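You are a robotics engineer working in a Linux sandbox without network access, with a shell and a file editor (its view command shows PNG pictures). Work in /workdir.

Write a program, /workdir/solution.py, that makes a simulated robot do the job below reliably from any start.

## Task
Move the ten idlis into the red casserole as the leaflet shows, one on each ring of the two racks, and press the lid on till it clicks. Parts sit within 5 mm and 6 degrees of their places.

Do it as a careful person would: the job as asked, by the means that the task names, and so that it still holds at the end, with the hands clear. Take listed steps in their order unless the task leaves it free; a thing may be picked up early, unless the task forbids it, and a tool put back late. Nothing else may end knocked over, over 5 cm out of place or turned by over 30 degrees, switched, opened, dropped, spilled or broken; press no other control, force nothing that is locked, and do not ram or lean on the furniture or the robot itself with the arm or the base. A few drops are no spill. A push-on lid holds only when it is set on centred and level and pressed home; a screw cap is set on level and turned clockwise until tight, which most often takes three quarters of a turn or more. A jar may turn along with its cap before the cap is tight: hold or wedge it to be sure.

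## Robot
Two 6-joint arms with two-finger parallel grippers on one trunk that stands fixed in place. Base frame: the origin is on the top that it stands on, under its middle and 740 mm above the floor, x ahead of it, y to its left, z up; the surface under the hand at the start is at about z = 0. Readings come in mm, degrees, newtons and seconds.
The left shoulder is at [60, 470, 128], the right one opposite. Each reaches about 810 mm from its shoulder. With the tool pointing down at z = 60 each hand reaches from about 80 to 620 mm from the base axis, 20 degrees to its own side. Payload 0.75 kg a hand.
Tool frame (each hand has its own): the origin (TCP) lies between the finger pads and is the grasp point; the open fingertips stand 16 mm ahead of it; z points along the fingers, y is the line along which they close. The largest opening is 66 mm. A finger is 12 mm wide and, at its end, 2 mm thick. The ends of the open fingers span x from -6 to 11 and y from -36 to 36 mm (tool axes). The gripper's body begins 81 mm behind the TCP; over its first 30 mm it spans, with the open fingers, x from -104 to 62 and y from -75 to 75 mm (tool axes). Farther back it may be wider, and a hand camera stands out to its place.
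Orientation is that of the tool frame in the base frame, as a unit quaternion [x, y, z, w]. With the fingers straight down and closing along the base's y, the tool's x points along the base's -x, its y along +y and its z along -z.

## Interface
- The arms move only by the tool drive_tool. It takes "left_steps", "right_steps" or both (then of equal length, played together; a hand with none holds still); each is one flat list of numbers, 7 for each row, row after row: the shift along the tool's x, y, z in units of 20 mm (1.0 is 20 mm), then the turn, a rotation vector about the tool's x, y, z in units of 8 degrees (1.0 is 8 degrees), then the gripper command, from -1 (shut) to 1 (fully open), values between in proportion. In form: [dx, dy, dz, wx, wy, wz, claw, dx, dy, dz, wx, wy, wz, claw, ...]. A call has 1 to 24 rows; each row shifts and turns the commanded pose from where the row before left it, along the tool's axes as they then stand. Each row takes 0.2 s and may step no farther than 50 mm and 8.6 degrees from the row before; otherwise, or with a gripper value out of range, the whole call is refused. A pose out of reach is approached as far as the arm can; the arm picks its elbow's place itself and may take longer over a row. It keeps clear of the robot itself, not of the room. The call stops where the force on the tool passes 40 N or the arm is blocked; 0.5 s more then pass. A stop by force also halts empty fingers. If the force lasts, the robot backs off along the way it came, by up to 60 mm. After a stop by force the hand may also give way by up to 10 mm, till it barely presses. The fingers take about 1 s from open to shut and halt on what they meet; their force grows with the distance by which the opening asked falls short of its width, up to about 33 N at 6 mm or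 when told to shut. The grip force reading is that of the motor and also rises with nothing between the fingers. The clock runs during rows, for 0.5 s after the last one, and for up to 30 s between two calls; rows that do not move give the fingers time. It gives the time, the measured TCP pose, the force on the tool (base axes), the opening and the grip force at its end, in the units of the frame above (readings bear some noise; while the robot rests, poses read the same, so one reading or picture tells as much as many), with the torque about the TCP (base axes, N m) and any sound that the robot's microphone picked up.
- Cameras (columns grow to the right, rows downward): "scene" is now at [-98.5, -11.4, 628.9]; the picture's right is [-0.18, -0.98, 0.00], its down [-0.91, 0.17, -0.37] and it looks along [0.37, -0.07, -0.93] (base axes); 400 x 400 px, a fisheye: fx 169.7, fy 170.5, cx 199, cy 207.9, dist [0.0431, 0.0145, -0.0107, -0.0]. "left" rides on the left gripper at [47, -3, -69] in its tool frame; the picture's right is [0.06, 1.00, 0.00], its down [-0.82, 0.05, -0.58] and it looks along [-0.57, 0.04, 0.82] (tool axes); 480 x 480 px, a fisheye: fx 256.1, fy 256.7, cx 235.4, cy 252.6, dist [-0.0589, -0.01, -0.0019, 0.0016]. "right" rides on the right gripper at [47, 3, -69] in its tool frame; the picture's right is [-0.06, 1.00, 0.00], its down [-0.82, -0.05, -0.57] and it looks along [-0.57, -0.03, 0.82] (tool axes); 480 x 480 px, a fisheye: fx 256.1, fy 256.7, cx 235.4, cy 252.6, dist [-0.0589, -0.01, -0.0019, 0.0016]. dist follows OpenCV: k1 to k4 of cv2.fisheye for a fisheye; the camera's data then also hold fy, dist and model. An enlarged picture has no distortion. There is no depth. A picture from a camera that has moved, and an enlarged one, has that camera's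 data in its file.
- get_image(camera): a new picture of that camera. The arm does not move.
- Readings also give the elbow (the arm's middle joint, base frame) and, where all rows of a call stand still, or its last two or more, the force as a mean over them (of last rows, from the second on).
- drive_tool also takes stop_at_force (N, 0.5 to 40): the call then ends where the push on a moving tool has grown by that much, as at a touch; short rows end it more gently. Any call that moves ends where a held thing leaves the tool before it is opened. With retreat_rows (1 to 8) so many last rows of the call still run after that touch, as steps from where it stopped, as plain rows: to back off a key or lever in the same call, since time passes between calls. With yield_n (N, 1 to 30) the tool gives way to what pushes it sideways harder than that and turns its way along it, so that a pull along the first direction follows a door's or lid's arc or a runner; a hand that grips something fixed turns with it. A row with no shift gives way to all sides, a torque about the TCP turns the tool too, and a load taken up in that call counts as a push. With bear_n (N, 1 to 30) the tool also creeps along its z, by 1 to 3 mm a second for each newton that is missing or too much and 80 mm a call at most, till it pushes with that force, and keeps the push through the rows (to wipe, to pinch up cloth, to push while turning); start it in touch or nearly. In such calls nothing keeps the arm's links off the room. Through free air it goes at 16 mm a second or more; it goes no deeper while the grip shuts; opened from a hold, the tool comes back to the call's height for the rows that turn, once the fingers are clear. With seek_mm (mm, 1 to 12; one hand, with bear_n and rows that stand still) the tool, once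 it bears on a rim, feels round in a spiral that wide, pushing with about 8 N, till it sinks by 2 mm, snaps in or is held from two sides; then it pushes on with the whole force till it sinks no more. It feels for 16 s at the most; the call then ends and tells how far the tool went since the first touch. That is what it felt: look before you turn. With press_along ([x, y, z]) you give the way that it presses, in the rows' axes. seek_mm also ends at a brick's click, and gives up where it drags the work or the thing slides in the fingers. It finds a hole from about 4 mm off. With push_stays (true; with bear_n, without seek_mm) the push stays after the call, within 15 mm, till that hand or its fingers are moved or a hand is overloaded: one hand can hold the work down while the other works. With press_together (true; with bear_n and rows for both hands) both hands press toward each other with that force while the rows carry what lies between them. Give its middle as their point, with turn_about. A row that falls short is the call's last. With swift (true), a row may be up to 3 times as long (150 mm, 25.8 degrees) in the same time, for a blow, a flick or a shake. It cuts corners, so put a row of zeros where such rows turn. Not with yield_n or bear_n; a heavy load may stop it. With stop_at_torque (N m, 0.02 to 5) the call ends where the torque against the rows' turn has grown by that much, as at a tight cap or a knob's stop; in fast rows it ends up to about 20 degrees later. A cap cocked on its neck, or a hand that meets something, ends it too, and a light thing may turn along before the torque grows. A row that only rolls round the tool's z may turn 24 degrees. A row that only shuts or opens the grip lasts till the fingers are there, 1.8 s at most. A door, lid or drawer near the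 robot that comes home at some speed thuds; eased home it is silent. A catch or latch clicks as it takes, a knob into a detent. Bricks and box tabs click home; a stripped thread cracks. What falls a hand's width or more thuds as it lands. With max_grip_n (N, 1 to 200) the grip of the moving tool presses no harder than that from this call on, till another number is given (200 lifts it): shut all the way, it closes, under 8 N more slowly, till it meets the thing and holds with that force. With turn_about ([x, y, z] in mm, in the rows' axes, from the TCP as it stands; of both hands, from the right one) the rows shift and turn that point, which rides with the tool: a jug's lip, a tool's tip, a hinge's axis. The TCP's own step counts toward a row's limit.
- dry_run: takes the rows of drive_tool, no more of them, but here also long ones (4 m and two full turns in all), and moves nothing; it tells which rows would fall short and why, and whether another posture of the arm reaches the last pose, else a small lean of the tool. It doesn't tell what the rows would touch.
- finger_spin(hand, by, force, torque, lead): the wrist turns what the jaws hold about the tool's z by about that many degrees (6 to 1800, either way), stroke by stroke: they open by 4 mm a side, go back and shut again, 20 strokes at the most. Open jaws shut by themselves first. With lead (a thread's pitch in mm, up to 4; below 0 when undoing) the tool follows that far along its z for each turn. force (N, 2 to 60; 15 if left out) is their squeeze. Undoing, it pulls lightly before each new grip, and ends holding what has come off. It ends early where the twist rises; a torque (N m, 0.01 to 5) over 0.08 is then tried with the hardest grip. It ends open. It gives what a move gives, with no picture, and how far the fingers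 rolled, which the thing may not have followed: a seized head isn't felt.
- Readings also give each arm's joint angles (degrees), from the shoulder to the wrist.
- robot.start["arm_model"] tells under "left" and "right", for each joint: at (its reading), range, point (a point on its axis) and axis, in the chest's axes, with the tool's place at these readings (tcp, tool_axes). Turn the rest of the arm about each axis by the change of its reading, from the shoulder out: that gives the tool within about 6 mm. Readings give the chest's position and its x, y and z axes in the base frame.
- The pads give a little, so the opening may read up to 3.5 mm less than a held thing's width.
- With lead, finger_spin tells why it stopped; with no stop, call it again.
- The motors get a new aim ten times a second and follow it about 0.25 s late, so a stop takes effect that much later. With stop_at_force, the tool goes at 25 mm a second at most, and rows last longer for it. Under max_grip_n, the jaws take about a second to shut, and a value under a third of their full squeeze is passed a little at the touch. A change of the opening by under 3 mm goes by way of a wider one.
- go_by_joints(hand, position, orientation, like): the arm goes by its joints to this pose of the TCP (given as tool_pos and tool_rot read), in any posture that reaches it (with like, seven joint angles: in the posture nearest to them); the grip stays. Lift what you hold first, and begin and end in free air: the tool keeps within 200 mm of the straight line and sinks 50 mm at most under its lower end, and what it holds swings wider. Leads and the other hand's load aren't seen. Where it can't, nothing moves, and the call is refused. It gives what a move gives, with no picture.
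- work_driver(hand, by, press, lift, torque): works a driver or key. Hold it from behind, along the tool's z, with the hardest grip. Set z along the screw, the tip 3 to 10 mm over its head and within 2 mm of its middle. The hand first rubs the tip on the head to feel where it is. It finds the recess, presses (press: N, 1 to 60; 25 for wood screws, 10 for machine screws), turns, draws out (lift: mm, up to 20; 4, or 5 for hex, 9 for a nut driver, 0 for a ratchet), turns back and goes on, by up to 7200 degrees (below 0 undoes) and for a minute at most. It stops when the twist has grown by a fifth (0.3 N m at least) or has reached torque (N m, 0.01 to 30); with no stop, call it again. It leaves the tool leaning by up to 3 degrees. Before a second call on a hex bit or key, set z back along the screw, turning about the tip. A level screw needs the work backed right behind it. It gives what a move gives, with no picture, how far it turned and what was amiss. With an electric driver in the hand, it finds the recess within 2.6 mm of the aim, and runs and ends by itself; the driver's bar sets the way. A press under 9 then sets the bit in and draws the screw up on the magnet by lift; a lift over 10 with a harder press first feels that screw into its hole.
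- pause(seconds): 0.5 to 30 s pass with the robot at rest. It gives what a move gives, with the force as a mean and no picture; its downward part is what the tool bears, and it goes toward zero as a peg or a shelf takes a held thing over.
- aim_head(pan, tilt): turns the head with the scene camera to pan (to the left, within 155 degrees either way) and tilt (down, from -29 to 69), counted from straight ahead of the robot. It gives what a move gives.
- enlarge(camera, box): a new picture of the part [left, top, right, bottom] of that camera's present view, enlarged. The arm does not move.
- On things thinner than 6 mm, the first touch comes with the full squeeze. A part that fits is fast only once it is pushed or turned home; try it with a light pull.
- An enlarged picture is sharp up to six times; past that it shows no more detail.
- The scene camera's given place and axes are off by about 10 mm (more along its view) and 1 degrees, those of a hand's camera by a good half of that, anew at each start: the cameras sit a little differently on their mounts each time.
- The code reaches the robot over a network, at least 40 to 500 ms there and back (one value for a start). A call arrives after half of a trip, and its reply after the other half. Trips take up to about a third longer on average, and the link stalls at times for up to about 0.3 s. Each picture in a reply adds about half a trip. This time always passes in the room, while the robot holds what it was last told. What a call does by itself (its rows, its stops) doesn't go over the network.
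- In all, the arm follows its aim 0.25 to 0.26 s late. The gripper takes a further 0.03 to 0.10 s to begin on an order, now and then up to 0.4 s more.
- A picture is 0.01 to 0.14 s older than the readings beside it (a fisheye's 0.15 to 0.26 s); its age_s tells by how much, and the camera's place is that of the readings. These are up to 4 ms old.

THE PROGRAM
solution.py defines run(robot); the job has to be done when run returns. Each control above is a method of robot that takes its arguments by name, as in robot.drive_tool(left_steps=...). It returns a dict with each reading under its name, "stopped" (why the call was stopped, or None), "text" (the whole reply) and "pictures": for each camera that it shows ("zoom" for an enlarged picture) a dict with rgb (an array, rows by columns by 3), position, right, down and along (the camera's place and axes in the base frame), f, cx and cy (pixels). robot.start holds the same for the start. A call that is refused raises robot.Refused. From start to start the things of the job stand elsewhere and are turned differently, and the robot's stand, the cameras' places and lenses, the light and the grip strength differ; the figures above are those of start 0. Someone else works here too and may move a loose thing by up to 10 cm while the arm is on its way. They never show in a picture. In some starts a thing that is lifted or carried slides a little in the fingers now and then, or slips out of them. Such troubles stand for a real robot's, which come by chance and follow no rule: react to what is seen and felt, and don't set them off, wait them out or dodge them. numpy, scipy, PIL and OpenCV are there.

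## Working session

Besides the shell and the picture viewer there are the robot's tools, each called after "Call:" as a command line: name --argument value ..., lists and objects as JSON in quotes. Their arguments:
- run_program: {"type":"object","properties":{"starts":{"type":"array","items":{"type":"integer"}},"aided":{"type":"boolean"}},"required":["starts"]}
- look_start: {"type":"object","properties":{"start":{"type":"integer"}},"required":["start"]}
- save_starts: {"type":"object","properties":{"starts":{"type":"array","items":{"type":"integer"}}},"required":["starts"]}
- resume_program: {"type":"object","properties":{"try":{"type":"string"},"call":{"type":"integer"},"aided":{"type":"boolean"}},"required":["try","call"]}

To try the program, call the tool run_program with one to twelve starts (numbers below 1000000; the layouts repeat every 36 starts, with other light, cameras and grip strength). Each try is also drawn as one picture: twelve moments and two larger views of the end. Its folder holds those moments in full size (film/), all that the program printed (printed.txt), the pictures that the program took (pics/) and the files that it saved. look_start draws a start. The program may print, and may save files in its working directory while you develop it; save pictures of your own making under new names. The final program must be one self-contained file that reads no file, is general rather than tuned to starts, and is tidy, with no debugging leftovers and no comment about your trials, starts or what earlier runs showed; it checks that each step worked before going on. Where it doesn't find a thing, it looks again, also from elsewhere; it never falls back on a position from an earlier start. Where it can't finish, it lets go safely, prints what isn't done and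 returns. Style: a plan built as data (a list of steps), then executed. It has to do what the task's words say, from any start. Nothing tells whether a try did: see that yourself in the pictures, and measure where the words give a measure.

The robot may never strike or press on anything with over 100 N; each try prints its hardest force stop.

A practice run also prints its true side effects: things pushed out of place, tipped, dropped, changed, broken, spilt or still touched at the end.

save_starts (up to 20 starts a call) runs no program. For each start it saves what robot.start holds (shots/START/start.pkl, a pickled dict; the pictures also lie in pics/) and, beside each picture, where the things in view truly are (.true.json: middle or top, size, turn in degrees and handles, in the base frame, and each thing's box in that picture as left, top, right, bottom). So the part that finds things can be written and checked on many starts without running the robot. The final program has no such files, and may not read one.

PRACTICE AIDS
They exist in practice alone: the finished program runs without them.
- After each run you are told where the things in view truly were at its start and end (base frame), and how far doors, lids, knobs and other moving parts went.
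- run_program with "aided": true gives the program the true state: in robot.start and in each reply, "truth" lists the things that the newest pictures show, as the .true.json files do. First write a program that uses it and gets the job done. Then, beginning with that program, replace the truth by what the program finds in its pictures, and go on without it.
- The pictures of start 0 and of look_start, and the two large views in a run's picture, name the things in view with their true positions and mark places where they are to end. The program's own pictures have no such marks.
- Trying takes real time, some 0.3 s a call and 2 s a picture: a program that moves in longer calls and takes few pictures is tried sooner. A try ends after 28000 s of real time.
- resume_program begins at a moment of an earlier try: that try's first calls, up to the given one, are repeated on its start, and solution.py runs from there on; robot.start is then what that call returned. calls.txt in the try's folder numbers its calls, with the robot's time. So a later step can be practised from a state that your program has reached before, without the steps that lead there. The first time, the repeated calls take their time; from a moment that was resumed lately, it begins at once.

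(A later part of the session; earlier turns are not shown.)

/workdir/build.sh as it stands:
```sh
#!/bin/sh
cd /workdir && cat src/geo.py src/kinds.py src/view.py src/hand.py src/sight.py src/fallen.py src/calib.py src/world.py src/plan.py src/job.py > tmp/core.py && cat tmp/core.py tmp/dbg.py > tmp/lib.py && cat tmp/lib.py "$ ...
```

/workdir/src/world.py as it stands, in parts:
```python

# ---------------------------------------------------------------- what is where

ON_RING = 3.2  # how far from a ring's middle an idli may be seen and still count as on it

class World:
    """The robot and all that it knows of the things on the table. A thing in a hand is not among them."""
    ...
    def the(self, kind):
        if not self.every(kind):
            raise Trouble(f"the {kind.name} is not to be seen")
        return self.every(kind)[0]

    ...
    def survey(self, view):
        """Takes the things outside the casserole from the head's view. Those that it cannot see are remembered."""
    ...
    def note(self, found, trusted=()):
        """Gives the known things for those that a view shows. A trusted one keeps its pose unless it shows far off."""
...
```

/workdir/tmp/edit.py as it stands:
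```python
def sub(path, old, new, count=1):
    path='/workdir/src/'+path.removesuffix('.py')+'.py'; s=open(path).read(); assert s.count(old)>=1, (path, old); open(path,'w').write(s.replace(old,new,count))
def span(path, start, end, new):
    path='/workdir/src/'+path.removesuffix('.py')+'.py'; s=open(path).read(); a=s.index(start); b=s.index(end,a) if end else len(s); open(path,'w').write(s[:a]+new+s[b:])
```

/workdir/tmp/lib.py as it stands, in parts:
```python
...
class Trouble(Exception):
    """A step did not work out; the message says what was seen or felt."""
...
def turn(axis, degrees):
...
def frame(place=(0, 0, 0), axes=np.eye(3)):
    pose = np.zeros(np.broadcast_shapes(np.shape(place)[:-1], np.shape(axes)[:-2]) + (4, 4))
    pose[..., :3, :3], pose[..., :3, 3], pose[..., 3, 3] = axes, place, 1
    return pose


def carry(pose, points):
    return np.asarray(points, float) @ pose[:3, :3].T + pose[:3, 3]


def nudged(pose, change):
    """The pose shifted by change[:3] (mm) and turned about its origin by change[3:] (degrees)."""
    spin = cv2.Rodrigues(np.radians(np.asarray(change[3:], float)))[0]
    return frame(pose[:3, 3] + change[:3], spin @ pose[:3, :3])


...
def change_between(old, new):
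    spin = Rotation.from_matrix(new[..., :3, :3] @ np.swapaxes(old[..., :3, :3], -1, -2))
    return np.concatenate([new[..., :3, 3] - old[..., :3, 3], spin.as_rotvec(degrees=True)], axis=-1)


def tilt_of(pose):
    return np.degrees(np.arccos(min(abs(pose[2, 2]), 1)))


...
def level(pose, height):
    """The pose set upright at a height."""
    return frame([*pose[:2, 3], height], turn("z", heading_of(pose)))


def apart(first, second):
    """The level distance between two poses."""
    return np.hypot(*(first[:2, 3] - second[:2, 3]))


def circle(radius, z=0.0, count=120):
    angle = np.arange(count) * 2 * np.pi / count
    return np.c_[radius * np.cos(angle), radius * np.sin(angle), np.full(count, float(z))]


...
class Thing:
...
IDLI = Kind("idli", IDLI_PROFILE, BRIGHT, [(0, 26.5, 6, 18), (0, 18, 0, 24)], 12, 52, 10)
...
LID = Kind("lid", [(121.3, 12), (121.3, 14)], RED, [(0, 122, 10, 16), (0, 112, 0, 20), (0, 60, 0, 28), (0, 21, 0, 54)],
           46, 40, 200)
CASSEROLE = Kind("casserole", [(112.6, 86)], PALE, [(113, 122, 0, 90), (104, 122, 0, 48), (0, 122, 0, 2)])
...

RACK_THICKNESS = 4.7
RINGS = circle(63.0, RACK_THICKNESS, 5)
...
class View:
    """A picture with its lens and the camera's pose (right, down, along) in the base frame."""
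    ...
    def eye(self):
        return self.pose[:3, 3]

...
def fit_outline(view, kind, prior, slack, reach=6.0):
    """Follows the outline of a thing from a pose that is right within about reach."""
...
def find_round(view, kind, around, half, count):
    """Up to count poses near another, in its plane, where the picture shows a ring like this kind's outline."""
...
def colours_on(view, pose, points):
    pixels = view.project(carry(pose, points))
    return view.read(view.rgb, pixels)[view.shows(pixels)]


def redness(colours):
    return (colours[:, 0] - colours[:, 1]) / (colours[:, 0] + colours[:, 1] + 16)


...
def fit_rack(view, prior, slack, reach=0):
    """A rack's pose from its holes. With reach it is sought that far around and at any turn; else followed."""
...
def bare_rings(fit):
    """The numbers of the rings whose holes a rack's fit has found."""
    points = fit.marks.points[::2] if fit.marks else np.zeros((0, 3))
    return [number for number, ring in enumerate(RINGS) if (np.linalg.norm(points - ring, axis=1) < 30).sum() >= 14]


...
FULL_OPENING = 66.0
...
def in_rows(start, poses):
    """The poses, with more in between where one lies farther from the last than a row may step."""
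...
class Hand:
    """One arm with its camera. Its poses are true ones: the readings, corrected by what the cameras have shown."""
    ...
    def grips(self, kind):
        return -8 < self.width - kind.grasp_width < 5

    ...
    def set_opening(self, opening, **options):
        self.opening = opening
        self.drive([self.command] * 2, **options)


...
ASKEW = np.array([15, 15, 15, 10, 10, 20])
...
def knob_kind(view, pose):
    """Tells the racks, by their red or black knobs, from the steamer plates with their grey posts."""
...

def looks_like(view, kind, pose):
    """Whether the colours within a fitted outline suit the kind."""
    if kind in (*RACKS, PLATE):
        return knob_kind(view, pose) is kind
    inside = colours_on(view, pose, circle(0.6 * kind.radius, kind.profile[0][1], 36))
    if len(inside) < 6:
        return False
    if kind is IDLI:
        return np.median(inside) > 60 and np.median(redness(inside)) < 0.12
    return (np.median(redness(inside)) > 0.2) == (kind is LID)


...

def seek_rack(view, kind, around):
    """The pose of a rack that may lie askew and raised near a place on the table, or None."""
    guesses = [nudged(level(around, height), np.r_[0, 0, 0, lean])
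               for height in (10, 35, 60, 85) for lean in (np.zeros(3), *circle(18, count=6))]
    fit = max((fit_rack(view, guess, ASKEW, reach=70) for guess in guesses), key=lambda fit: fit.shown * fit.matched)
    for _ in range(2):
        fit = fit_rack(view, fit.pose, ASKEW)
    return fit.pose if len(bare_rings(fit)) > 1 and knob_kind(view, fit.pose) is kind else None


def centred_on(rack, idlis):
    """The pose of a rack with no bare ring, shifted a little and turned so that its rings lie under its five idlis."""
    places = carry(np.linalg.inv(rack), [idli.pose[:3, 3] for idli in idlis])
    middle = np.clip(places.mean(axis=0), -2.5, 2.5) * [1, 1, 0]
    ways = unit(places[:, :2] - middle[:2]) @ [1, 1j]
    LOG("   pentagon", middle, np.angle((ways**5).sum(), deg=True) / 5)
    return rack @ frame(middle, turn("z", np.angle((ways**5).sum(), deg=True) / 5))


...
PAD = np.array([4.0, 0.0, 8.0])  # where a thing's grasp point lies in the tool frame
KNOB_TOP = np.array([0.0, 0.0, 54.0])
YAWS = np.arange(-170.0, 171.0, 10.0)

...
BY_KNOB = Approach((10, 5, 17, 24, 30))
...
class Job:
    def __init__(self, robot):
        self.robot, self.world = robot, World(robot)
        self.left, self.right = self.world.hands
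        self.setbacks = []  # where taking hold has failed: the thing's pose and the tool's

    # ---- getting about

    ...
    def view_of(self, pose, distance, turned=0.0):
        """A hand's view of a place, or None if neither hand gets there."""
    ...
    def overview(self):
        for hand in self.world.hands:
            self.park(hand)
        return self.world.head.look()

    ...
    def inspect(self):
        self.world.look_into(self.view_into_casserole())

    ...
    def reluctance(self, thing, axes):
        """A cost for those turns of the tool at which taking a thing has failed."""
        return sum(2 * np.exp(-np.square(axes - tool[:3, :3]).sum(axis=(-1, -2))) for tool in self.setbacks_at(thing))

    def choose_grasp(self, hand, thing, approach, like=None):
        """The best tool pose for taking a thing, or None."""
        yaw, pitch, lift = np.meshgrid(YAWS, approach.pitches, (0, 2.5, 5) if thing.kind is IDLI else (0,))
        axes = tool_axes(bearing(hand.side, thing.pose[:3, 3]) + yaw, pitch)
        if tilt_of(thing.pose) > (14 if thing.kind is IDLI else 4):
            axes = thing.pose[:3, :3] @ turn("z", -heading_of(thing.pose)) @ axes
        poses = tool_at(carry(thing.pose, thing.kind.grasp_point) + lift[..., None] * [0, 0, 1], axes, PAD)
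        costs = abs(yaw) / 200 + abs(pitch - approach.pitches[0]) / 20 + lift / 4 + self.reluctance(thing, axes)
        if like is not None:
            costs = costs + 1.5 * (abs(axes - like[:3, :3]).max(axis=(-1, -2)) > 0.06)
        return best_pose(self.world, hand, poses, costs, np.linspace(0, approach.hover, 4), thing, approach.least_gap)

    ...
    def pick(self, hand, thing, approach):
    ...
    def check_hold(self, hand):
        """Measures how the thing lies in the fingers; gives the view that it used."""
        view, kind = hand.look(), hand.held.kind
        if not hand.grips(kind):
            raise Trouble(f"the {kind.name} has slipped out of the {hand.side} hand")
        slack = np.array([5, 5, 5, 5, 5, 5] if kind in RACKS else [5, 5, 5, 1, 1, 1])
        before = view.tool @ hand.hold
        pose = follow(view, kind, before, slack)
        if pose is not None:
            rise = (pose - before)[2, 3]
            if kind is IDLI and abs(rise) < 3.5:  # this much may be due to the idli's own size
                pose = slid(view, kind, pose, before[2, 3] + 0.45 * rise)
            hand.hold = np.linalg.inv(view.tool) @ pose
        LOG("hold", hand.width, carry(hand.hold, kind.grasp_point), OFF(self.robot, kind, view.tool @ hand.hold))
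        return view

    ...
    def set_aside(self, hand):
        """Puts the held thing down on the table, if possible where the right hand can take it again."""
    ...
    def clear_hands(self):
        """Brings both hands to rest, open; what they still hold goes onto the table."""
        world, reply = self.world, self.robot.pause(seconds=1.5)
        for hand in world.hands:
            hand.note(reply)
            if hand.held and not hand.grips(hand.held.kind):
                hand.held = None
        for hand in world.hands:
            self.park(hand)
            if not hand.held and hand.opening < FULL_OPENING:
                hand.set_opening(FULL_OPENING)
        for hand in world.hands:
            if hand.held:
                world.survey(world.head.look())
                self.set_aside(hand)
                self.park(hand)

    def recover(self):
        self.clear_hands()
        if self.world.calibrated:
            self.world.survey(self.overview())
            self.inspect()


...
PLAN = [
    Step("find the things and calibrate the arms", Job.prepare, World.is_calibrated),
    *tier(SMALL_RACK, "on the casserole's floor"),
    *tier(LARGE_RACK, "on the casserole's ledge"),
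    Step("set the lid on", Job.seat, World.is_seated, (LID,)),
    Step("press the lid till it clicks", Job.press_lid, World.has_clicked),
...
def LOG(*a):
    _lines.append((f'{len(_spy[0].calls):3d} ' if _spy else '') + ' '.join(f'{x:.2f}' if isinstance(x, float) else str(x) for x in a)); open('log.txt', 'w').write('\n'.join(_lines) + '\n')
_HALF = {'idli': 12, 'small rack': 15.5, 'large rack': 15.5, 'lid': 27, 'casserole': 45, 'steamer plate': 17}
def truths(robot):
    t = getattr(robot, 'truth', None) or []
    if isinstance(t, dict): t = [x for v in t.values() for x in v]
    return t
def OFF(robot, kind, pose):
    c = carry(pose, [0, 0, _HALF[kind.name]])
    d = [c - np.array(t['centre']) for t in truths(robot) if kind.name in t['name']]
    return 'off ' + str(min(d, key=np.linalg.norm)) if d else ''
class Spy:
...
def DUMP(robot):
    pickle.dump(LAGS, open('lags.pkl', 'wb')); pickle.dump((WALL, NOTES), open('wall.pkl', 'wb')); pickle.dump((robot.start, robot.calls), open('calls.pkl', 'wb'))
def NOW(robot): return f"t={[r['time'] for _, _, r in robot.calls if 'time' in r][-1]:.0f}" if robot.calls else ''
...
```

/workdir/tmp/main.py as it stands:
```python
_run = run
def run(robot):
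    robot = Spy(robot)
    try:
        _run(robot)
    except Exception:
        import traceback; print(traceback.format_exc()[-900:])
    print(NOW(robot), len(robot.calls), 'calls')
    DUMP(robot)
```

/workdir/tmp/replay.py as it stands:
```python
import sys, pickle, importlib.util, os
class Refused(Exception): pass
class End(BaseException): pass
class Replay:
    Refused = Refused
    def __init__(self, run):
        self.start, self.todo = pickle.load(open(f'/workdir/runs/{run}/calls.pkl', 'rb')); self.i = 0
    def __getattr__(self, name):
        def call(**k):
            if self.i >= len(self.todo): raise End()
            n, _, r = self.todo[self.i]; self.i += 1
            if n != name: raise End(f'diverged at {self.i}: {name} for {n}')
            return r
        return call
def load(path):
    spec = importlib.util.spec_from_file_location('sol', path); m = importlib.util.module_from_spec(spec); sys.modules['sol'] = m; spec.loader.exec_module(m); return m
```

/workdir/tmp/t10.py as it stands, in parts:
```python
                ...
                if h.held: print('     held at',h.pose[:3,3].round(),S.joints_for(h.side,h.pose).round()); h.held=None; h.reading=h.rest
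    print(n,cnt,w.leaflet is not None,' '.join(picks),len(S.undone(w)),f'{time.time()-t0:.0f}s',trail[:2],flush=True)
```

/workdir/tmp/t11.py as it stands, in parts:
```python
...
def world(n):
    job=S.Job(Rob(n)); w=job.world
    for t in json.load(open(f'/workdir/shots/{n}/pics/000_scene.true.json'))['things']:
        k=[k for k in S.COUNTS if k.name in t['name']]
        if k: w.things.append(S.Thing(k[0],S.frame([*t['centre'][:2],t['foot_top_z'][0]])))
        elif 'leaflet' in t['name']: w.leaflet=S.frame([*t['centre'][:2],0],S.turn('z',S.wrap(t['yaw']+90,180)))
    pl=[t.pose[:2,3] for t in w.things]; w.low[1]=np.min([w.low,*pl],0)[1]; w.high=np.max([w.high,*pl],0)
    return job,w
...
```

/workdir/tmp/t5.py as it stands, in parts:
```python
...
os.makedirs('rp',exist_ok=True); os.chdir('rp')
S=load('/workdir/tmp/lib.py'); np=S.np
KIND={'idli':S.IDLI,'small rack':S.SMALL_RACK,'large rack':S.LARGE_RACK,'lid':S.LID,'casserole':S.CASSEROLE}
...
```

View /workdir/tmp/a.png

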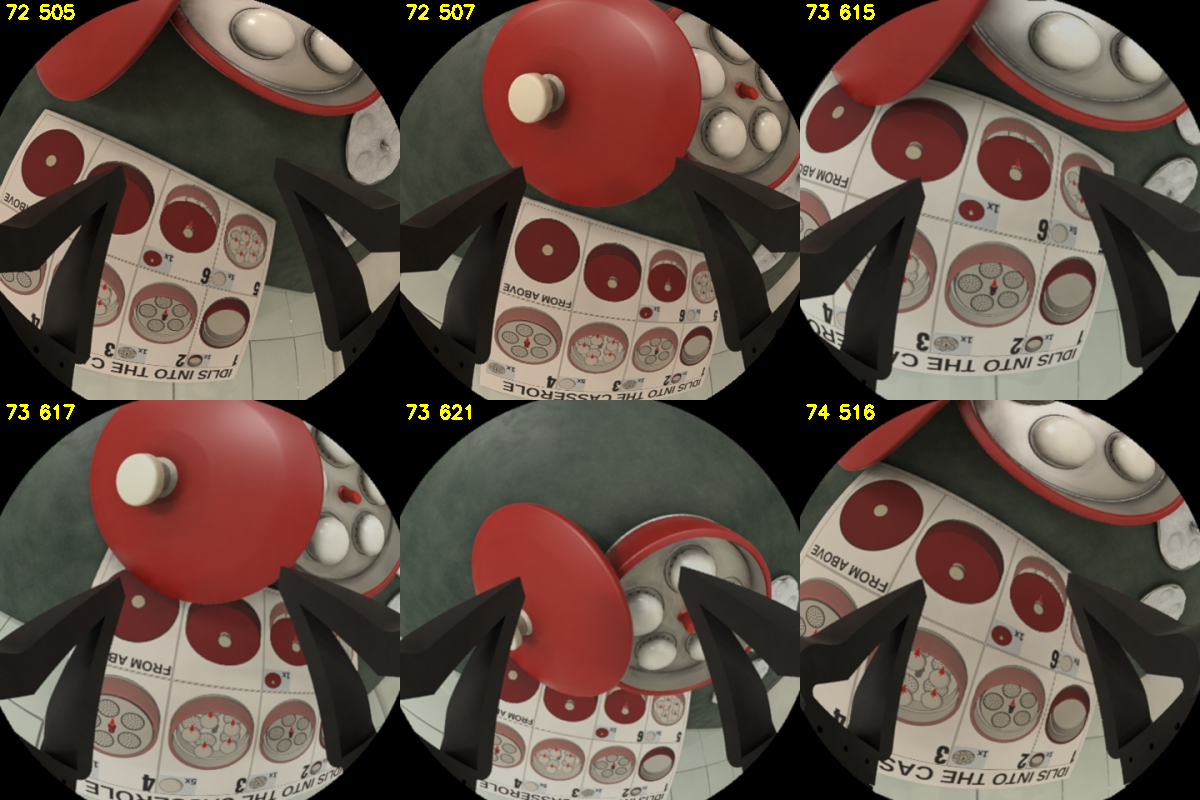

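```bash
cd /workdir/tmp; cat > e5.py <<'EOF'
from edit import *
span('sight','def seek_rack(','def centred_on(','''def seek_askew(view, kind, around, reach=70, steepest=18):
    """The pose of a rack or the lid that may lie askew and raised within reach of a place, or None."""
    leans = np.vstack([circle(tilt, count=1 + tilt // 3) for tilt in range(0, steepest + 1, 18)])
    planes = [nudged(level(around, height), np.r_[0, 0, 0, lean]) for height in (8, 35, 62, 90) for lean in leans]
    if kind is LID:
        fits = [fit_outline(view, LID, guess, ASKEW * 2, reach=20)
                for plane in planes for guess in find_round(view, LID, plane, reach, 1)]
        fits = [fit_outline(view, LID, fit.pose, ASKEW) for fit in fits]
        fits = [fit for fit in fits if fit.matched > 0.6 and knob_kind(view, fit.pose) is LID]
    else:
        fits = sorted((fit_rack(view, plane, ASKEW, reach) for plane in planes), key=lambda fit: -fit.shown * fit.matched)[:3]
        for _ in range(2):
            fits = [fit_rack(view, fit.pose, ASKEW, reach=10) for fit in fits]
        fits = [fit for fit in fits if len(bare_rings(fit)) > 1 and knob_kind(view, fit.pose) is kind]
    LOG("   askew", kind.name, [(round(fit.shown, 2), round(fit.matched, 2)) for fit in sorted(fits, key=lambda fit: -fit.shown * fit.matched)[:3]])
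    return max(fits, key=lambda fit: fit.shown * fit.matched).pose if fits else None


''')
sub('sight','''        fits = [fit for fit in fits if fit.matched > 0.6 and knob_kind(view, fit.pose) is LID]
''','''        fits = [fit for fit in fits if fit.matched > 0.6 and looks_like(view, LID, fit.pose) and has_pale_knob(view, fit.pose)]
''')
sub('sight','''def looks_like(''','''def has_pale_knob(view, lid):
    knob = colours_on(view, lid, circle(12, KNOB_TOP[2], 12))
    return len(knob) > 5 and np.percentile(redness(knob), 80) < 0.15


def looks_like(''')
sub('job','KNOB_TOP = np.array([0.0, 0.0, 54.0])\n','')
sub('kinds','RACK_THICKNESS = 4.7','KNOB_TOP = np.array([0.0, 0.0, 54.0])  # of the lid\nRACK_THICKNESS = 4.7')
sub('world','seek_rack(','seek_askew(',9)
EOF
python e5.py; cd ..; ./build.sh tmp/main.py; cd tmp; cat > t28.py <<'EOF'
from replay import *
import glob,time
S=load('/workdir/tmp/lib.py'); np=S.np; last=['']; S.LOG=lambda *a:last.__setitem__(0,str(a[2:])); rng=np.random.default_rng(0)
D=[d for f in sorted(glob.glob('/workdir/tmp/askew_*.pkl')) for d in pickle.load(open(f,'rb'))]
K={k.name:k for k in S.COUNTS}
for i,d in enumerate(D):
    c=np.array(d['truth']['centre']); kind=K[d['what']]
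    v=S.View.__new__(S.View); v.__dict__.update(d['view']); v.rgb=np.float32(v.rgb); v.clear=np.float32(v.clear)
    dist=np.hypot(*(v.eye-c)[:2])
    if dist>200 or i%2!=int(sys.argv[1]): continue
    around=S.frame(c+70*S.turn('z',rng.uniform(0,360))[:,0]); t0=time.time()
    p=S.seek_askew(v,kind,around,110,36)
    print(d['run'][-2:],d['call'],kind.name,f'{dist:.0f} {v.eye[2]:.0f}', None if p is None else (S.carry(p,[0,0,S._HALF[kind.name]])-c,round(S.tilt_of(p),1)),d['truth']['tilt'],f'{time.time()-t0:.0f}s',last[0].replace('np.float64',''),flush=True)
EOF
python t28.py 0 > a1.txt 2>&1 & python t28.py 1 > a2.txt 2>&1; wait; sort a1.txt a2.txt | sed 's/np.float64//g'
```

```text
72 487 lid 200 260 None 28 3s ([],)
72 505 lid 142 248 None 28 3s ([],)
72 507 lid 39 255 (array([ 0.1, -3.3, -0.2]), (27.7)) 28 4s ([((0.71), (1.0)), ((0.71), (1.0)), ((0.71), (1.0))],)
72 511 lid 179 255 None 28 3s ([],)
73 597 lid 189 254 (array([ 34.7,  -8.6, -31.1]), (27.3)) 31 3s ([((0.35), (0.84)), ((0.32), (0.83)), ((0.32), (0.78))],)
73 615 lid 127 228 None 31 3s ([],)
73 617 lid 31 250 (array([ 3.3,  1.1, -0.2]), (30.4)) 31 3s ([((0.67), (1.0)), ((0.67), (1.0)), ((0.67), (1.0))],)
73 621 lid 153 251 None 31 3s ([],)
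74 498 lid 197 260 None 28 3s ([],)
74 516 lid 169 245 None 28 3s ([],)
74 518 lid 52 257 (array([ 1.4, -2.2, -1.1]), (27.7)) 28 3s ([((0.68), (1.0)), ((0.68), (1.0)), ((0.68), (1.0))],)
74 522 lid 141 256 None 28 3s ([],)
77 62 small rack 89 265 (array([ 1.6, -2.7, -2. ]), (0.3)) 0 11s ([((0.75), (1.0)), ((0.75), (1.0)), ((0.75), (1.0))],)
77 80 small rack 75 237 None 0 10s ([],)
77 82 small rack 77 262 (array([ 1.1, -2.9, -1.5]), (0.3)) 0 10s ([((0.68), (1.0)), ((0.68), (1.0)), ((0.68), (1.0))],)
77 84 small rack 163 238 None 0 10s ([],)
77 86 small rack 124 260 (array([ 1.4, -3.4, -0.9]), (0.2)) 0 10s ([((0.83), (1.0)), ((0.83), (1.0)), ((0.83), (1.0))],)
78 231 large rack 97 263 (array([-3.6,  0.5, -2.1]), (0.8)) 0 11s ([((0.91), (1.0)), ((0.91), (1.0)), ((0.91), (1.0))],)
78 249 large rack 101 259 None 0 10s ([],)
78 251 large rack 75 260 (array([-3.4,  0.5, -1.2]), (0.6)) 0 11s ([((0.88), (1.0)), ((0.88), (1.0)), ((0.88), (1.0))],)
78 253 large rack 158 247 None 0 9s ([],)
78 255 large rack 176 258 (array([-3.5, -0.1, -0. ]), (0.6)) 0 11s ([((0.65), (1.0)), ((0.65), (0.58))],)
79 62 small rack 66 260 (array([-0.3, -1.9, -0.8]), (0.1)) 0 10s ([((0.75), (1.0)), ((0.75), (1.0)), ((0.75), (1.0))],)
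79 75 small rack 65 264 (array([-0.3, -2. , -0.8]), (0.1)) 0 11s ([((0.81), (1.0)), ((0.81), (1.0)), ((0.81), (1.0))],)
79 83 small rack 65 264 (array([-0.3, -1.6, -0.4]), (0.1)) 0 9s ([((0.79), (1.0)), ((0.79), (1.0)), ((0.79), (1.0))],)
```

```bash
cd /workdir/tmp; cat > e6.py <<'EOF'
from edit import *
sub('sight','''        fits = [fit for fit in fits if fit.matched > 0.6 and looks_like(view, LID, fit.pose) and has_pale_knob(view, fit.pose)]
''','''        fits = [fit for fit in fits if fit.shown > 0.45 and fit.matched > 0.6 and has_pale_knob(view, fit.pose)]
''')
sub('job','''the thing's pose and the tool's
''','''the thing's pose and the tool's
        self.dropped = None  # a rack or the lid, as it was when it slipped out of the fingers
''')
sub('job','''        costs = abs(yaw) / 200 + abs(pitch - approach.pitches[0]) / 20 + lift / 4 + self.reluctance(thing, axes)
''','''        costs = abs(yaw) / 200 + abs(pitch - approach.pitches[0]) / 20 + lift / 4
        costs = costs + 5 * abs(axes[..., 2, 1]) + self.reluctance(thing, axes)
''')
sub('job','''            if hand.held and not hand.grips(hand.held.kind):
                hand.held = None
''','''            if hand.held and not hand.grips(hand.held.kind):
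                if hand.held.kind is not IDLI:
                    self.dropped = Thing(hand.held.kind, hand.pose @ hand.hold)
                hand.held = None
''')
span('job','    def recover(self):','\n\n# ------','''    def retrieve(self, kind, around):
        """Seeks a dropped rack or lid from high above. If it has come to rest on something, it is lifted off."""
        for turned in (0, 120, -120):
            view = self.view_of(level(around, 0), 255, turned)
            pose = view and seek_askew(view, kind, around, 120, 36)
            if pose is not None:
                thing = self.world.note([Thing(kind, pose)])[0]
                LOG("   retrieve", pose[:3, 3], tilt_of(pose), OFF(self.robot, kind, pose), [t['tilt'] for t in truths(self.robot) if kind.name in t['name']])
                if tilt_of(pose) > 3 or pose[2, 3] > 6:
                    self.pick(self.right, thing, BY_KNOB)
                    self.set_aside(self.right)
                return

    def recover(self):
        self.clear_hands()
        if self.world.calibrated:
            self.world.survey(self.overview())
            if self.dropped:
                self.retrieve(self.dropped.kind, self.dropped.pose)
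                self.dropped = None
            self.inspect()
''')
sub('job','''OFF(self.robot, kind, view.tool @ hand.hold))''','''OFF(self.robot, kind, view.tool @ hand.hold), kind is not IDLI and (round(tilt_of(view.tool @ hand.hold), 1), [t['tilt'] for t in truths(self.robot) if kind.name in t['name']]) or '')''')
EOF
python e6.py; cat > m9.py <<'EOF'
# development only: lets go of racks and the lid on the way, as a slip would; no idlis
import random
_drive, _carry_to = Hand.drive, Job.carry_to
INJ = dict(armed=None, count=Counter(), rng=None)
def carry_to(self, hand, place):
    rng = INJ['rng'] = INJ['rng'] or random.Random(int(abs(self.robot.start['left_tool_pos'][0]) * 1000 + abs(self.robot.start['right_tool_pos'][1]) * 10))
    kind = hand.held.kind
    if INJ['count'][kind.name] < 2:
        INJ['armed'] = (self.world.the(CASSEROLE).pose, rng.uniform(20, 230))
    try: return _carry_to(self, hand, place)
    finally: INJ['armed'] = None
def drive(self, commands, **options):
    if INJ['armed'] and self.held:
        pot, radius = INJ['armed']
        rows = list(in_rows(self.command, commands))
        near = [i for i, c in enumerate(rows) if apart(c, pot) < radius] or [len(rows) - 1]
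        INJ['armed'] = None; INJ['count'][self.held.name] += 1
        chunk = np.array(rows[:near[0] + 2]); before = np.concatenate([[self.command], chunk[:-1]])
        steps = change_between(before, chunk).reshape(-1, 2, 3) @ before[:, :3, :3] / [[20], [8]]
        claw = np.where(np.arange(len(chunk)) >= near[0], 1, -1)
        flat = np.c_[steps.reshape(-1, 6), claw]
        for k in range(0, len(flat), 24): self.note(self.robot.drive_tool(right_steps=flat[k:k + 24].ravel().tolist()))
        self.command = chunk[-1]
        self.set_opening(FULL_OPENING); self.robot.pause(seconds=1); self.set_opening(0)
        LOG('INJECT', self.held.name, (self.pose - pot)[:3, 3])
        self.in_step = False
        raise Trouble('injected slip')
    return _drive(self, commands, **options)
Hand.drive, Job.carry_to = drive, carry_to
_bears = World.bears
World.bears = lambda self, kind, count: count == 5 or _bears(self, kind, count)
PLAN[:] = [step for step in PLAN if 'idli' not in step.title]
ATTEMPTS = 13
_run = run
def run(robot):
    robot = Spy(robot)
    try:
        _run(robot)
    except Exception:
        import traceback; print(traceback.format_exc()[-900:])
    print(NOW(robot), len(robot.calls), 'calls')
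    DUMP(robot)
EOF
cd ..; ./build.sh tmp/m9.py; python -c "import solution"; grep -n "def note" -A14 src/world.py | head -16
```

```text
126:    def note(self, found, trusted=()):
127-        """Gives the known things for those that a view shows. A trusted one keeps its pose unless it shows far off."""
128-        seen = []
129-        for thing in found:
130-            known = [old for old in self.every(thing.kind) if old not in seen
131-                     and (COUNTS[old.kind] == 1 or np.linalg.norm((old.pose - thing.pose)[:3, 3]) < old.kind.radius + 4)]
132-            if not known:
133-                self.things.append(thing)
134-            elif known[0] not in trusted or apart(known[0].pose, thing.pose) > 6:
135-                self.relocate(known[0], thing.pose)
136-            seen.append(known[0] if known else thing)
137-        return seen
138-
139-    def take_in(self, view, kind, around, half):
140-        """Notes the things of a kind that a hand's view shows near a place, and gives them."""
```

```bash
cd /workdir/tmp; python - <<'EOF'
from edit import *
sub('job','''                thing = self.world.note([Thing(kind, pose)])[0]
''','''                thing = Thing(kind, pose)
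                self.world.things = [other for other in self.world.things if other.kind is not kind] + [thing]
''')
EOF
cd ..; ./build.sh tmp/m9.py; python -c "import solution"; rm -f runs/026_*/calls.pkl
```

```text
(no output)
```

Call:
run_program --starts '[80,81,82,83,84,85]' --aided true

```text
start 80: the program ran to its end; ended at 638 s after 410 calls; force stops 0; side effects: none; picture: runs/027_start80/film.png
truly, at the start (base frame, mm): red casserole middle [399.0, -146.0, 45.0], turned -94.0 degrees; small rack middle [315.0, -405.0, 16.0], turned -90.0 degrees; small idli middle [498.0, 53.0, 12.0], turned -169.0 degrees; small idli middle [161.0, 200.0, 12.0], turned -82.0 degrees; small idli middle [167.0, 26.0, 12.0], turned -108.0 degrees; small idli middle [253.0, 292.0, 12.0], turned -70.0 degrees; small idli middle [334.0, 47.0, 17.0], turned 178.0 degrees; large rack middle [592.0, -545.0, 16.0], turned -162.0 degrees; small idli middle [697.0, 299.0, 12.0], turned 20.0 degrees; small idli middle [524.0, 292.0, 17.0], turned -48.0 degrees; small idli middle [456.0, 270.0, 17.0], turned 19.0 degrees; small idli middle [456.0, 199.0, 17.0], turned 86.0 degrees; small idli middle [723.0, 196.0, 12.0], turned 107.0 degrees; red lid middle [268.0, -658.0, 27.0], turned -83.0 degrees; muslin-lined steamer plate middle [315.0, 105.0, 17.0], turned -90.0 degrees; muslin-lined steamer plate middle [505.0, 235.0, 17.0], turned -90.0 degrees
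truly, at the end (base frame, mm): red casserole middle [430.0, -106.0, 45.0], turned -94.0 degrees; small rack middle [429.0, -106.0, 26.0], turned -20.0 degrees; small idli middle [498.0, 53.0, 12.0], turned -169.0 degrees; small idli middle [161.0, 200.0, 12.0], turned -82.0 degrees; small idli middle [167.0, 26.0, 12.0], turned -108.0 degrees; small idli middle [253.0, 292.0, 12.0], turned -70.0 degrees; small idli middle [334.0, 47.0, 17.0], turned 178.0 degrees; large rack middle [429.0, -106.0, 62.0], turned -89.0 degrees; small idli middle [697.0, 299.0, 12.0], turned 20.0 degrees; small idli middle [524.0, 292.0, 17.0], turned -48.0 degrees; small idli middle [456.0, 270.0, 17.0], turned 19.0 degrees; small idli middle [456.0, 199.0, 17.0], turned 86.0 degrees; small idli middle [723.0, 196.0, 12.0], turned 107.0 degrees; red lid middle [430.0, -106.0, 109.0], turned -41.0 degrees; muslin-lined steamer plate middle [505.0, 235.0, 17.0], turned -90.0 degrees; muslin-lined steamer plate middle [315.0, 105.0, 17.0], turned -90.0 degrees
While trying to find the things and calibrate the arms: the casserole has been moved
While trying to set the small rack on the casserole's floor: injected slip
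While trying to set the small rack on the casserole's floor: injected slip
While trying to set the large rack on the casserole's ledge: injected slip
While trying to set the large rack on the casserole's ledge: injected slip
While trying to set the lid on: injected slip
While trying to set the lid on: injected slip
While trying to set the lid on: the right arm was held up (stopped in row 23 (right hand): the held thing left the tool; the commanded pose is now the measured one)
t=638 410 calls

start 81: the program ran to its end; ended at 541 s after 344 calls; force stops 0; side effects: hc low was dropped, not set down; hc high was dropped, not set down; picture: runs/027_start81/film.png
truly, at the start (base frame, mm): red casserole middle [239.0, -97.0, 45.0], turned 90.0 degrees; small rack middle [307.0, -343.0, 16.0], turned -85.0 degrees; small idli middle [414.0, 3.0, 12.0], turned -163.0 degrees; small idli middle [260.0, 357.0, 12.0], turned 179.0 degrees; small idli middle [157.0, 92.0, 12.0], turned 109.0 degrees; small idli middle [183.0, 257.0, 12.0], turned -28.0 degrees; small idli middle [506.0, -101.0, 12.0], turned -170.0 degrees; large rack middle [602.0, -521.0, 16.0], turned -9.0 degrees; small idli middle [657.0, 371.0, 12.0], turned -6.0 degrees; small idli middle [451.0, 469.0, 12.0], turned 25.0 degrees; small idli middle [372.0, 360.0, 12.0], turned 138.0 degrees; small idli middle [503.0, -7.0, 12.0], turned -33.0 degrees; small idli middle [623.0, 191.0, 12.0], turned -59.0 degrees; red lid middle [238.0, -628.0, 27.0], turned 0.0 degrees; muslin-lined steamer plate middle [505.0, 285.0, 17.0], turned -90.0 degrees; muslin-lined steamer plate middle [315.0, 155.0, 17.0], turned -90.0 degrees
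truly, at the end (base frame, mm): red casserole middle [238.0, -96.0, 45.0], turned 90.0 degrees; small idli middle [414.0, 3.0, 12.0], turned -163.0 degrees; small idli middle [260.0, 357.0, 12.0], turned 179.0 degrees; small idli middle [157.0, 92.0, 12.0], turned 109.0 degrees; small idli middle [183.0, 257.0, 12.0], turned -28.0 degrees; small idli middle [506.0, -101.0, 12.0], turned -170.0 degrees; large rack middle [238.0, -96.0, 62.0], turned 54.0 degrees; small idli middle [657.0, 371.0, 12.0], turned -6.0 degrees; small idli middle [451.0, 469.0, 12.0], turned 25.0 degrees; small idli middle [372.0, 360.0, 12.0], turned 138.0 degrees; small idli middle [503.0, -7.0, 12.0], turned -33.0 degrees; small idli middle [623.0, 191.0, 12.0], turned -59.0 degrees; red lid middle [238.0, -96.0, 109.0], turned -148.0 degrees; muslin-lined steamer plate middle [505.0, 285.0, 17.0], turned -90.0 degrees; muslin-lined steamer plate middle [315.0, 155.0, 17.0], turned -90.0 degrees
While trying to set the small rack on the casserole's floor: injected slip
While trying to set the small rack on the casserole's floor: injected slip
While trying to set the large rack on the casserole's ledge: injected slip
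While trying to set the large rack on the casserole's ledge: injected slip
While trying to set the lid on: injected slip
While trying to set the lid on: injected slip
t=541 344 calls

start 82: the program ran to its end; ended at 1072 s after 577 calls; force stops 0; side effects: none; picture: runs/027_start82/film.png
truly, at the start (base frame, mm): red casserole middle [343.0, -113.0, 45.0], turned -89.0 degrees; small rack middle [251.0, -363.0, 16.0], turned -95.0 degrees; small idli middle [269.0, 332.0, 12.0], turned -135.0 degrees; small idli middle [113.0, 94.0, 12.0], turned 4.0 degrees; small idli middle [71.0, 233.0, 12.0], turned -118.0 degrees; small idli middle [78.0, -93.0, 12.0], turned 62.0 degrees; small idli middle [430.0, 76.0, 12.0], turned 105.0 degrees; large rack middle [539.0, -426.0, 16.0], turned -85.0 degrees; small idli middle [391.0, 500.0, 12.0], turned -9.0 degrees; small idli middle [474.0, 342.0, 17.0], turned -48.0 degrees; small idli middle [406.0, 320.0, 17.0], turned 19.0 degrees; small idli middle [672.0, 209.0, 12.0], turned 97.0 degrees; small idli middle [474.0, 227.0, 17.0], turned 153.0 degrees; red lid middle [276.0, -621.0, 27.0], turned -90.0 degrees; leaflet middle [596.0, -61.0, 133.0], turned -89.0 degrees; muslin-lined steamer plate middle [265.0, 155.0, 17.0], turned -90.0 degrees
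truly, at the end (base frame, mm): red casserole middle [343.0, -113.0, 45.0], turned -89.0 degrees; small rack middle [310.0, -295.0, 68.0], turned -98.0 degrees; small idli middle [269.0, 332.0, 12.0], turned -135.0 degrees; small idli middle [113.0, 94.0, 12.0], turned 4.0 degrees; small idli middle [71.0, 233.0, 12.0], turned -118.0 degrees; small idli middle [78.0, -93.0, 12.0], turned 62.0 degrees; small idli middle [430.0, 76.0, 12.0], turned 105.0 degrees; large rack middle [539.0, -426.0, 16.0], turned -85.0 degrees; small idli middle [391.0, 500.0, 12.0], turned -9.0 degrees; small idli middle [474.0, 342.0, 17.0], turned -48.0 degrees; small idli middle [406.0, 320.0, 17.0], turned 19.0 degrees; small idli middle [672.0, 209.0, 12.0], turned 97.0 degrees; small idli middle [474.0, 227.0, 17.0], turned 153.0 degrees; red lid middle [276.0, -621.0, 27.0], turned -90.0 degrees; muslin-lined steamer plate middle [455.0, 285.0, 17.0], turned -90.0 degrees; muslin-lined steamer plate middle [265.0, 155.0, 17.0], turned -90.0 degrees
While trying to set the small rack on the casserole's floor: injected slip
While trying to set the small rack on the casserole's floor: the small rack is not to be seen
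While trying to set the small rack on the casserole's floor: the small rack is not to be seen
While trying to set the small rack on the casserole's floor: the small rack is not to be seen
While trying to set the small rack on the casserole's floor: the small rack is not to be seen
While trying to set the small rack on the casserole's floor: the small rack is not to be seen
While trying to set the small rack on the casserole's floor: the small rack is not to be seen
Not done: set the small rack on the casserole's floor
Not done: set the large rack on the casserole's ledge
Not done: set the lid on
Not done: press the lid till it clicks
t=1072 577 calls

start 83: the program ran to its end; ended at 186 s after 111 calls; force stops 0; side effects: none; picture: runs/027_start83/film.png
truly, at the start (base frame, mm): red casserole middle [350.0, -150.0, 45.0], turned -90.0 degrees; small rack middle [238.0, -397.0, 16.0], turned -91.0 degrees; small idli middle [154.0, -122.0, 12.0], turned 88.0 degrees; small idli middle [241.0, 271.0, 12.0], turned -85.0 degrees; small idli middle [137.0, 174.0, 12.0], turned -53.0 degrees; small idli middle [476.0, 81.0, 12.0], turned -159.0 degrees; small idli middle [525.0, -234.0, 12.0], turned 62.0 degrees; large rack middle [633.0, -516.0, 16.0], turned -4.0 degrees; small idli middle [343.0, 289.0, 12.0], turned -161.0 degrees; small idli middle [618.0, 381.0, 12.0], turned 152.0 degrees; small idli middle [402.0, 400.0, 12.0], turned -112.0 degrees; small idli middle [642.0, 203.0, 12.0], turned -103.0 degrees; small idli middle [527.0, -27.0, 12.0], turned 88.0 degrees; red lid middle [312.0, -665.0, 27.0], turned -96.0 degrees; muslin-lined steamer plate middle [315.0, 105.0, 17.0], turned -90.0 degrees; muslin-lined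 steamer plate middle [505.0, 235.0, 17.0], turned -90.0 degrees
truly, at the end (base frame, mm): red casserole middle [350.0, -150.0, 45.0], turned -90.0 degrees; small rack middle [167.0, -375.0, 16.0], turned -89.0 degrees; small idli middle [154.0, -122.0, 12.0], turned 88.0 degrees; small idli middle [241.0, 271.0, 12.0], turned -85.0 degrees; small idli middle [137.0, 174.0, 12.0], turned -53.0 degrees; small idli middle [476.0, 81.0, 12.0], turned -159.0 degrees; small idli middle [525.0, -234.0, 12.0], turned 62.0 degrees; large rack middle [633.0, -516.0, 16.0], turned -4.0 degrees; small idli middle [343.0, 289.0, 12.0], turned -161.0 degrees; small idli middle [618.0, 381.0, 12.0], turned 152.0 degrees; small idli middle [402.0, 400.0, 12.0], turned -112.0 degrees; small idli middle [642.0, 203.0, 12.0], turned -103.0 degrees; small idli middle [527.0, -27.0, 12.0], turned 88.0 degrees; red lid middle [312.0, -665.0, 27.0], turned -96.0 degrees; muslin-lined steamer plate middle [505.0, 235.0, 17.0], turned -90.0 degrees; muslin-lined steamer plate middle [315.0, 105.0, 17.0], turned -90.0 degrees
While trying to set the small rack on the casserole's floor: the small rack is not where it was
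While trying to set the small rack on the casserole's floor: the right hand has no room to take the small rack
While trying to set the small rack on the casserole's floor: the right hand has no room to take the small rack
While trying to set the small rack on the casserole's floor: the right hand has no room to take the small rack
While trying to set the small rack on the casserole's floor: the right hand has no room to take the small rack
While trying to set the small rack on the casserole's floor: the right hand has no room to take the small rack
While trying to set the small rack on the casserole's floor: the right hand has no room to take the small rack
Not done: set the small rack on the casserole's floor
Not done: set the large rack on the casserole's ledge
Not done: set the lid on
Not done: press the lid till it clicks
t=185 111 calls

start 84: the program ran to its end; ended at 1799 s after 939 calls; force stops 0; side effects: none; picture: runs/027_start84/film.png
truly, at the start (base frame, mm): red casserole middle [396.0, -145.0, 45.0], turned 3.0 degrees; small rack middle [280.0, -406.0, 16.0], turned -92.0 degrees; small idli middle [323.0, 311.0, 12.0], turned 136.0 degrees; small idli middle [109.0, 95.0, 12.0], turned 34.0 degrees; small idli middle [263.0, 73.0, 18.0], turned 125.0 degrees; small idli middle [473.0, 37.0, 12.0], turned 7.0 degrees; small idli middle [215.0, -191.0, 12.0], turned -120.0 degrees; large rack middle [614.0, -548.0, 16.0], turned 155.0 degrees; small idli middle [701.0, 134.0, 12.0], turned -46.0 degrees; small idli middle [633.0, 392.0, 12.0], turned -83.0 degrees; small idli middle [456.0, 270.0, 17.0], turned 19.0 degrees; small idli middle [456.0, 199.0, 17.0], turned 86.0 degrees; small idli middle [393.0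, 419.0, 12.0], turned 91.0 degrees; red lid middle [227.0, -666.0, 27.0], turned -92.0 degrees; muslin-lined steamer plate middle [315.0, 105.0, 17.0], turned -90.0 degrees; leaflet middle [669.0, -130.0, 133.0], turned -90.0 degrees
truly, at the end (base frame, mm): red casserole middle [396.0, -145.0, 45.0], turned 3.0 degrees; small rack middle [396.0, -146.0, 26.0], turned 126.0 degrees; small idli middle [323.0, 311.0, 12.0], turned 136.0 degrees; small idli middle [109.0, 95.0, 12.0], turned 34.0 degrees; small idli middle [263.0, 73.0, 18.0], turned 125.0 degrees; small idli middle [473.0, 37.0, 12.0], turned 7.0 degrees; small idli middle [215.0, -191.0, 12.0], turned -120.0 degrees; large rack middle [481.0, -354.0, 60.0], turned -179.0 degrees; small idli middle [701.0, 134.0, 12.0], turned -46.0 degrees; small idli middle [633.0, 392.0, 12.0], turned -83.0 degrees; small idli middle [456.0, 270.0, 17.0], turned 19.0 degrees; small idli middle [456.0, 199.0, 17.0], turned 86.0 degrees; small idli middle [393.0, 419.0, 12.0], turned 91.0 degrees; red lid middle [227.0, -666.0, 27.0], turned -92.0 degrees; muslin-lined steamer plate middle [505.0, 235.0, 17.0], turned -90.0 degrees; muslin-lined steamer plate middle [315.0, 105.0, 17.0], turned -90.0 degrees
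While trying to set the small rack on the casserole's floor: injected slip
While trying to set the small rack on the casserole's floor: injected slip
While trying to set the small rack on the casserole's floor: the small rack is not to be seen
While trying to set the small rack on the casserole's floor: the small rack is not to be seen
While trying to set the large rack on the casserole's ledge: injected slip
While trying to set the large rack on the casserole's ledge: the large rack is not to be seen
While trying to set the large rack on the casserole's ledge: the large rack is not to be seen
While trying to set the large rack on the casserole's ledge: the large rack is not to be seen
While trying to set the large rack on the casserole's ledge: the large rack is not to be seen
While trying to set the large rack on the casserole's ledge: the large rack is not to be seen
While trying to set the large rack on the casserole's ledge: the large rack is not to be seen
Not done: set the large rack on the casserole's ledge
Not done: set the lid on
Not done: press the lid till it clicks
t=1799 939 calls

start 85: the program ran to its end; ended at 1297 s after 600 calls; force stops 0; side effects: none; picture: runs/027_start85/film.png
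truly, at the start (base frame, mm): red casserole middle [350.0, -50.0, 45.0], turned -90.0 degrees; small rack middle [172.0, -291.0, 16.0], turned 2.0 degrees; small idli middle [376.0, 205.0, 17.0], turned -90.0 degrees; small idli middle [454.0, 166.0, 12.0], turned -103.0 degrees; small idli middle [182.0, 367.0, 12.0], turned 163.0 degrees; small idli middle [97.0, 298.0, 12.0], turned 17.0 degrees; small idli middle [135.0, 61.0, 12.0], turned -99.0 degrees; large rack middle [634.0, -413.0, 16.0], turned 84.0 degrees; small idli middle [493.0, 526.0, 12.0], turned -11.0 degrees; small idli middle [607.0, 223.0, 12.0], turned -3.0 degrees; small idli middle [456.0, 370.0, 17.0], turned 19.0 degrees; small idli middle [456.0, 299.0, 17.0], turned 86.0 degrees; small idli middle [712.0, 244.0, 12.0], turned -10.0 degrees; red lid middle [323.0, -578.0, 27.0], turned -89.0 degrees; muslin-lined steamer plate middle [315.0, 205.0, 17.0], turned -90.0 degrees; muslin-lined steamer plate middle [505.0, 335.0, 17.0], turned -90.0 degrees
truly, at the end (base frame, mm): red casserole middle [350.0, -50.0, 45.0], turned -90.0 degrees; small rack middle [232.0, -205.0, 64.0], turned -9.0 degrees; small idli middle [376.0, 205.0, 17.0], turned -90.0 degrees; small idli middle [454.0, 166.0, 12.0], turned -103.0 degrees; small idli middle [182.0, 367.0, 12.0], turned 163.0 degrees; small idli middle [97.0, 298.0, 12.0], turned 17.0 degrees; small idli middle [135.0, 61.0, 12.0], turned -99.0 degrees; large rack middle [634.0, -413.0, 16.0], turned 84.0 degrees; small idli middle [493.0, 526.0, 12.0], turned -11.0 degrees; small idli middle [607.0, 223.0, 12.0], turned -3.0 degrees; small idli middle [456.0, 370.0, 17.0], turned 19.0 degrees; small idli middle [456.0, 299.0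, 17.0], turned 86.0 degrees; small idli middle [712.0, 244.0, 12.0], turned -10.0 degrees; red lid middle [323.0, -578.0, 27.0], turned -89.0 degrees; muslin-lined steamer plate middle [505.0, 335.0, 17.0], turned -90.0 degrees; muslin-lined steamer plate middle [315.0, 205.0, 17.0], turned -90.0 degrees
While trying to set the small rack on the casserole's floor: injected slip
While trying to set the small rack on the casserole's floor: the small rack is not to be seen
While trying to set the small rack on the casserole's floor: the small rack is not to be seen
While trying to set the small rack on the casserole's floor: the small rack is not to be seen
While trying to set the small rack on the casserole's floor: the small rack is not to be seen
While trying to set the small rack on the casserole's floor: the small rack is not to be seen
While trying to set the small rack on the casserole's floor: the small rack is not to be seen
Not done: set the small rack on the casserole's floor
Not done: set the large rack on the casserole's ledge
Not done: set the lid on
Not done: press the lid till it clicks
t=1297 600 calls
```

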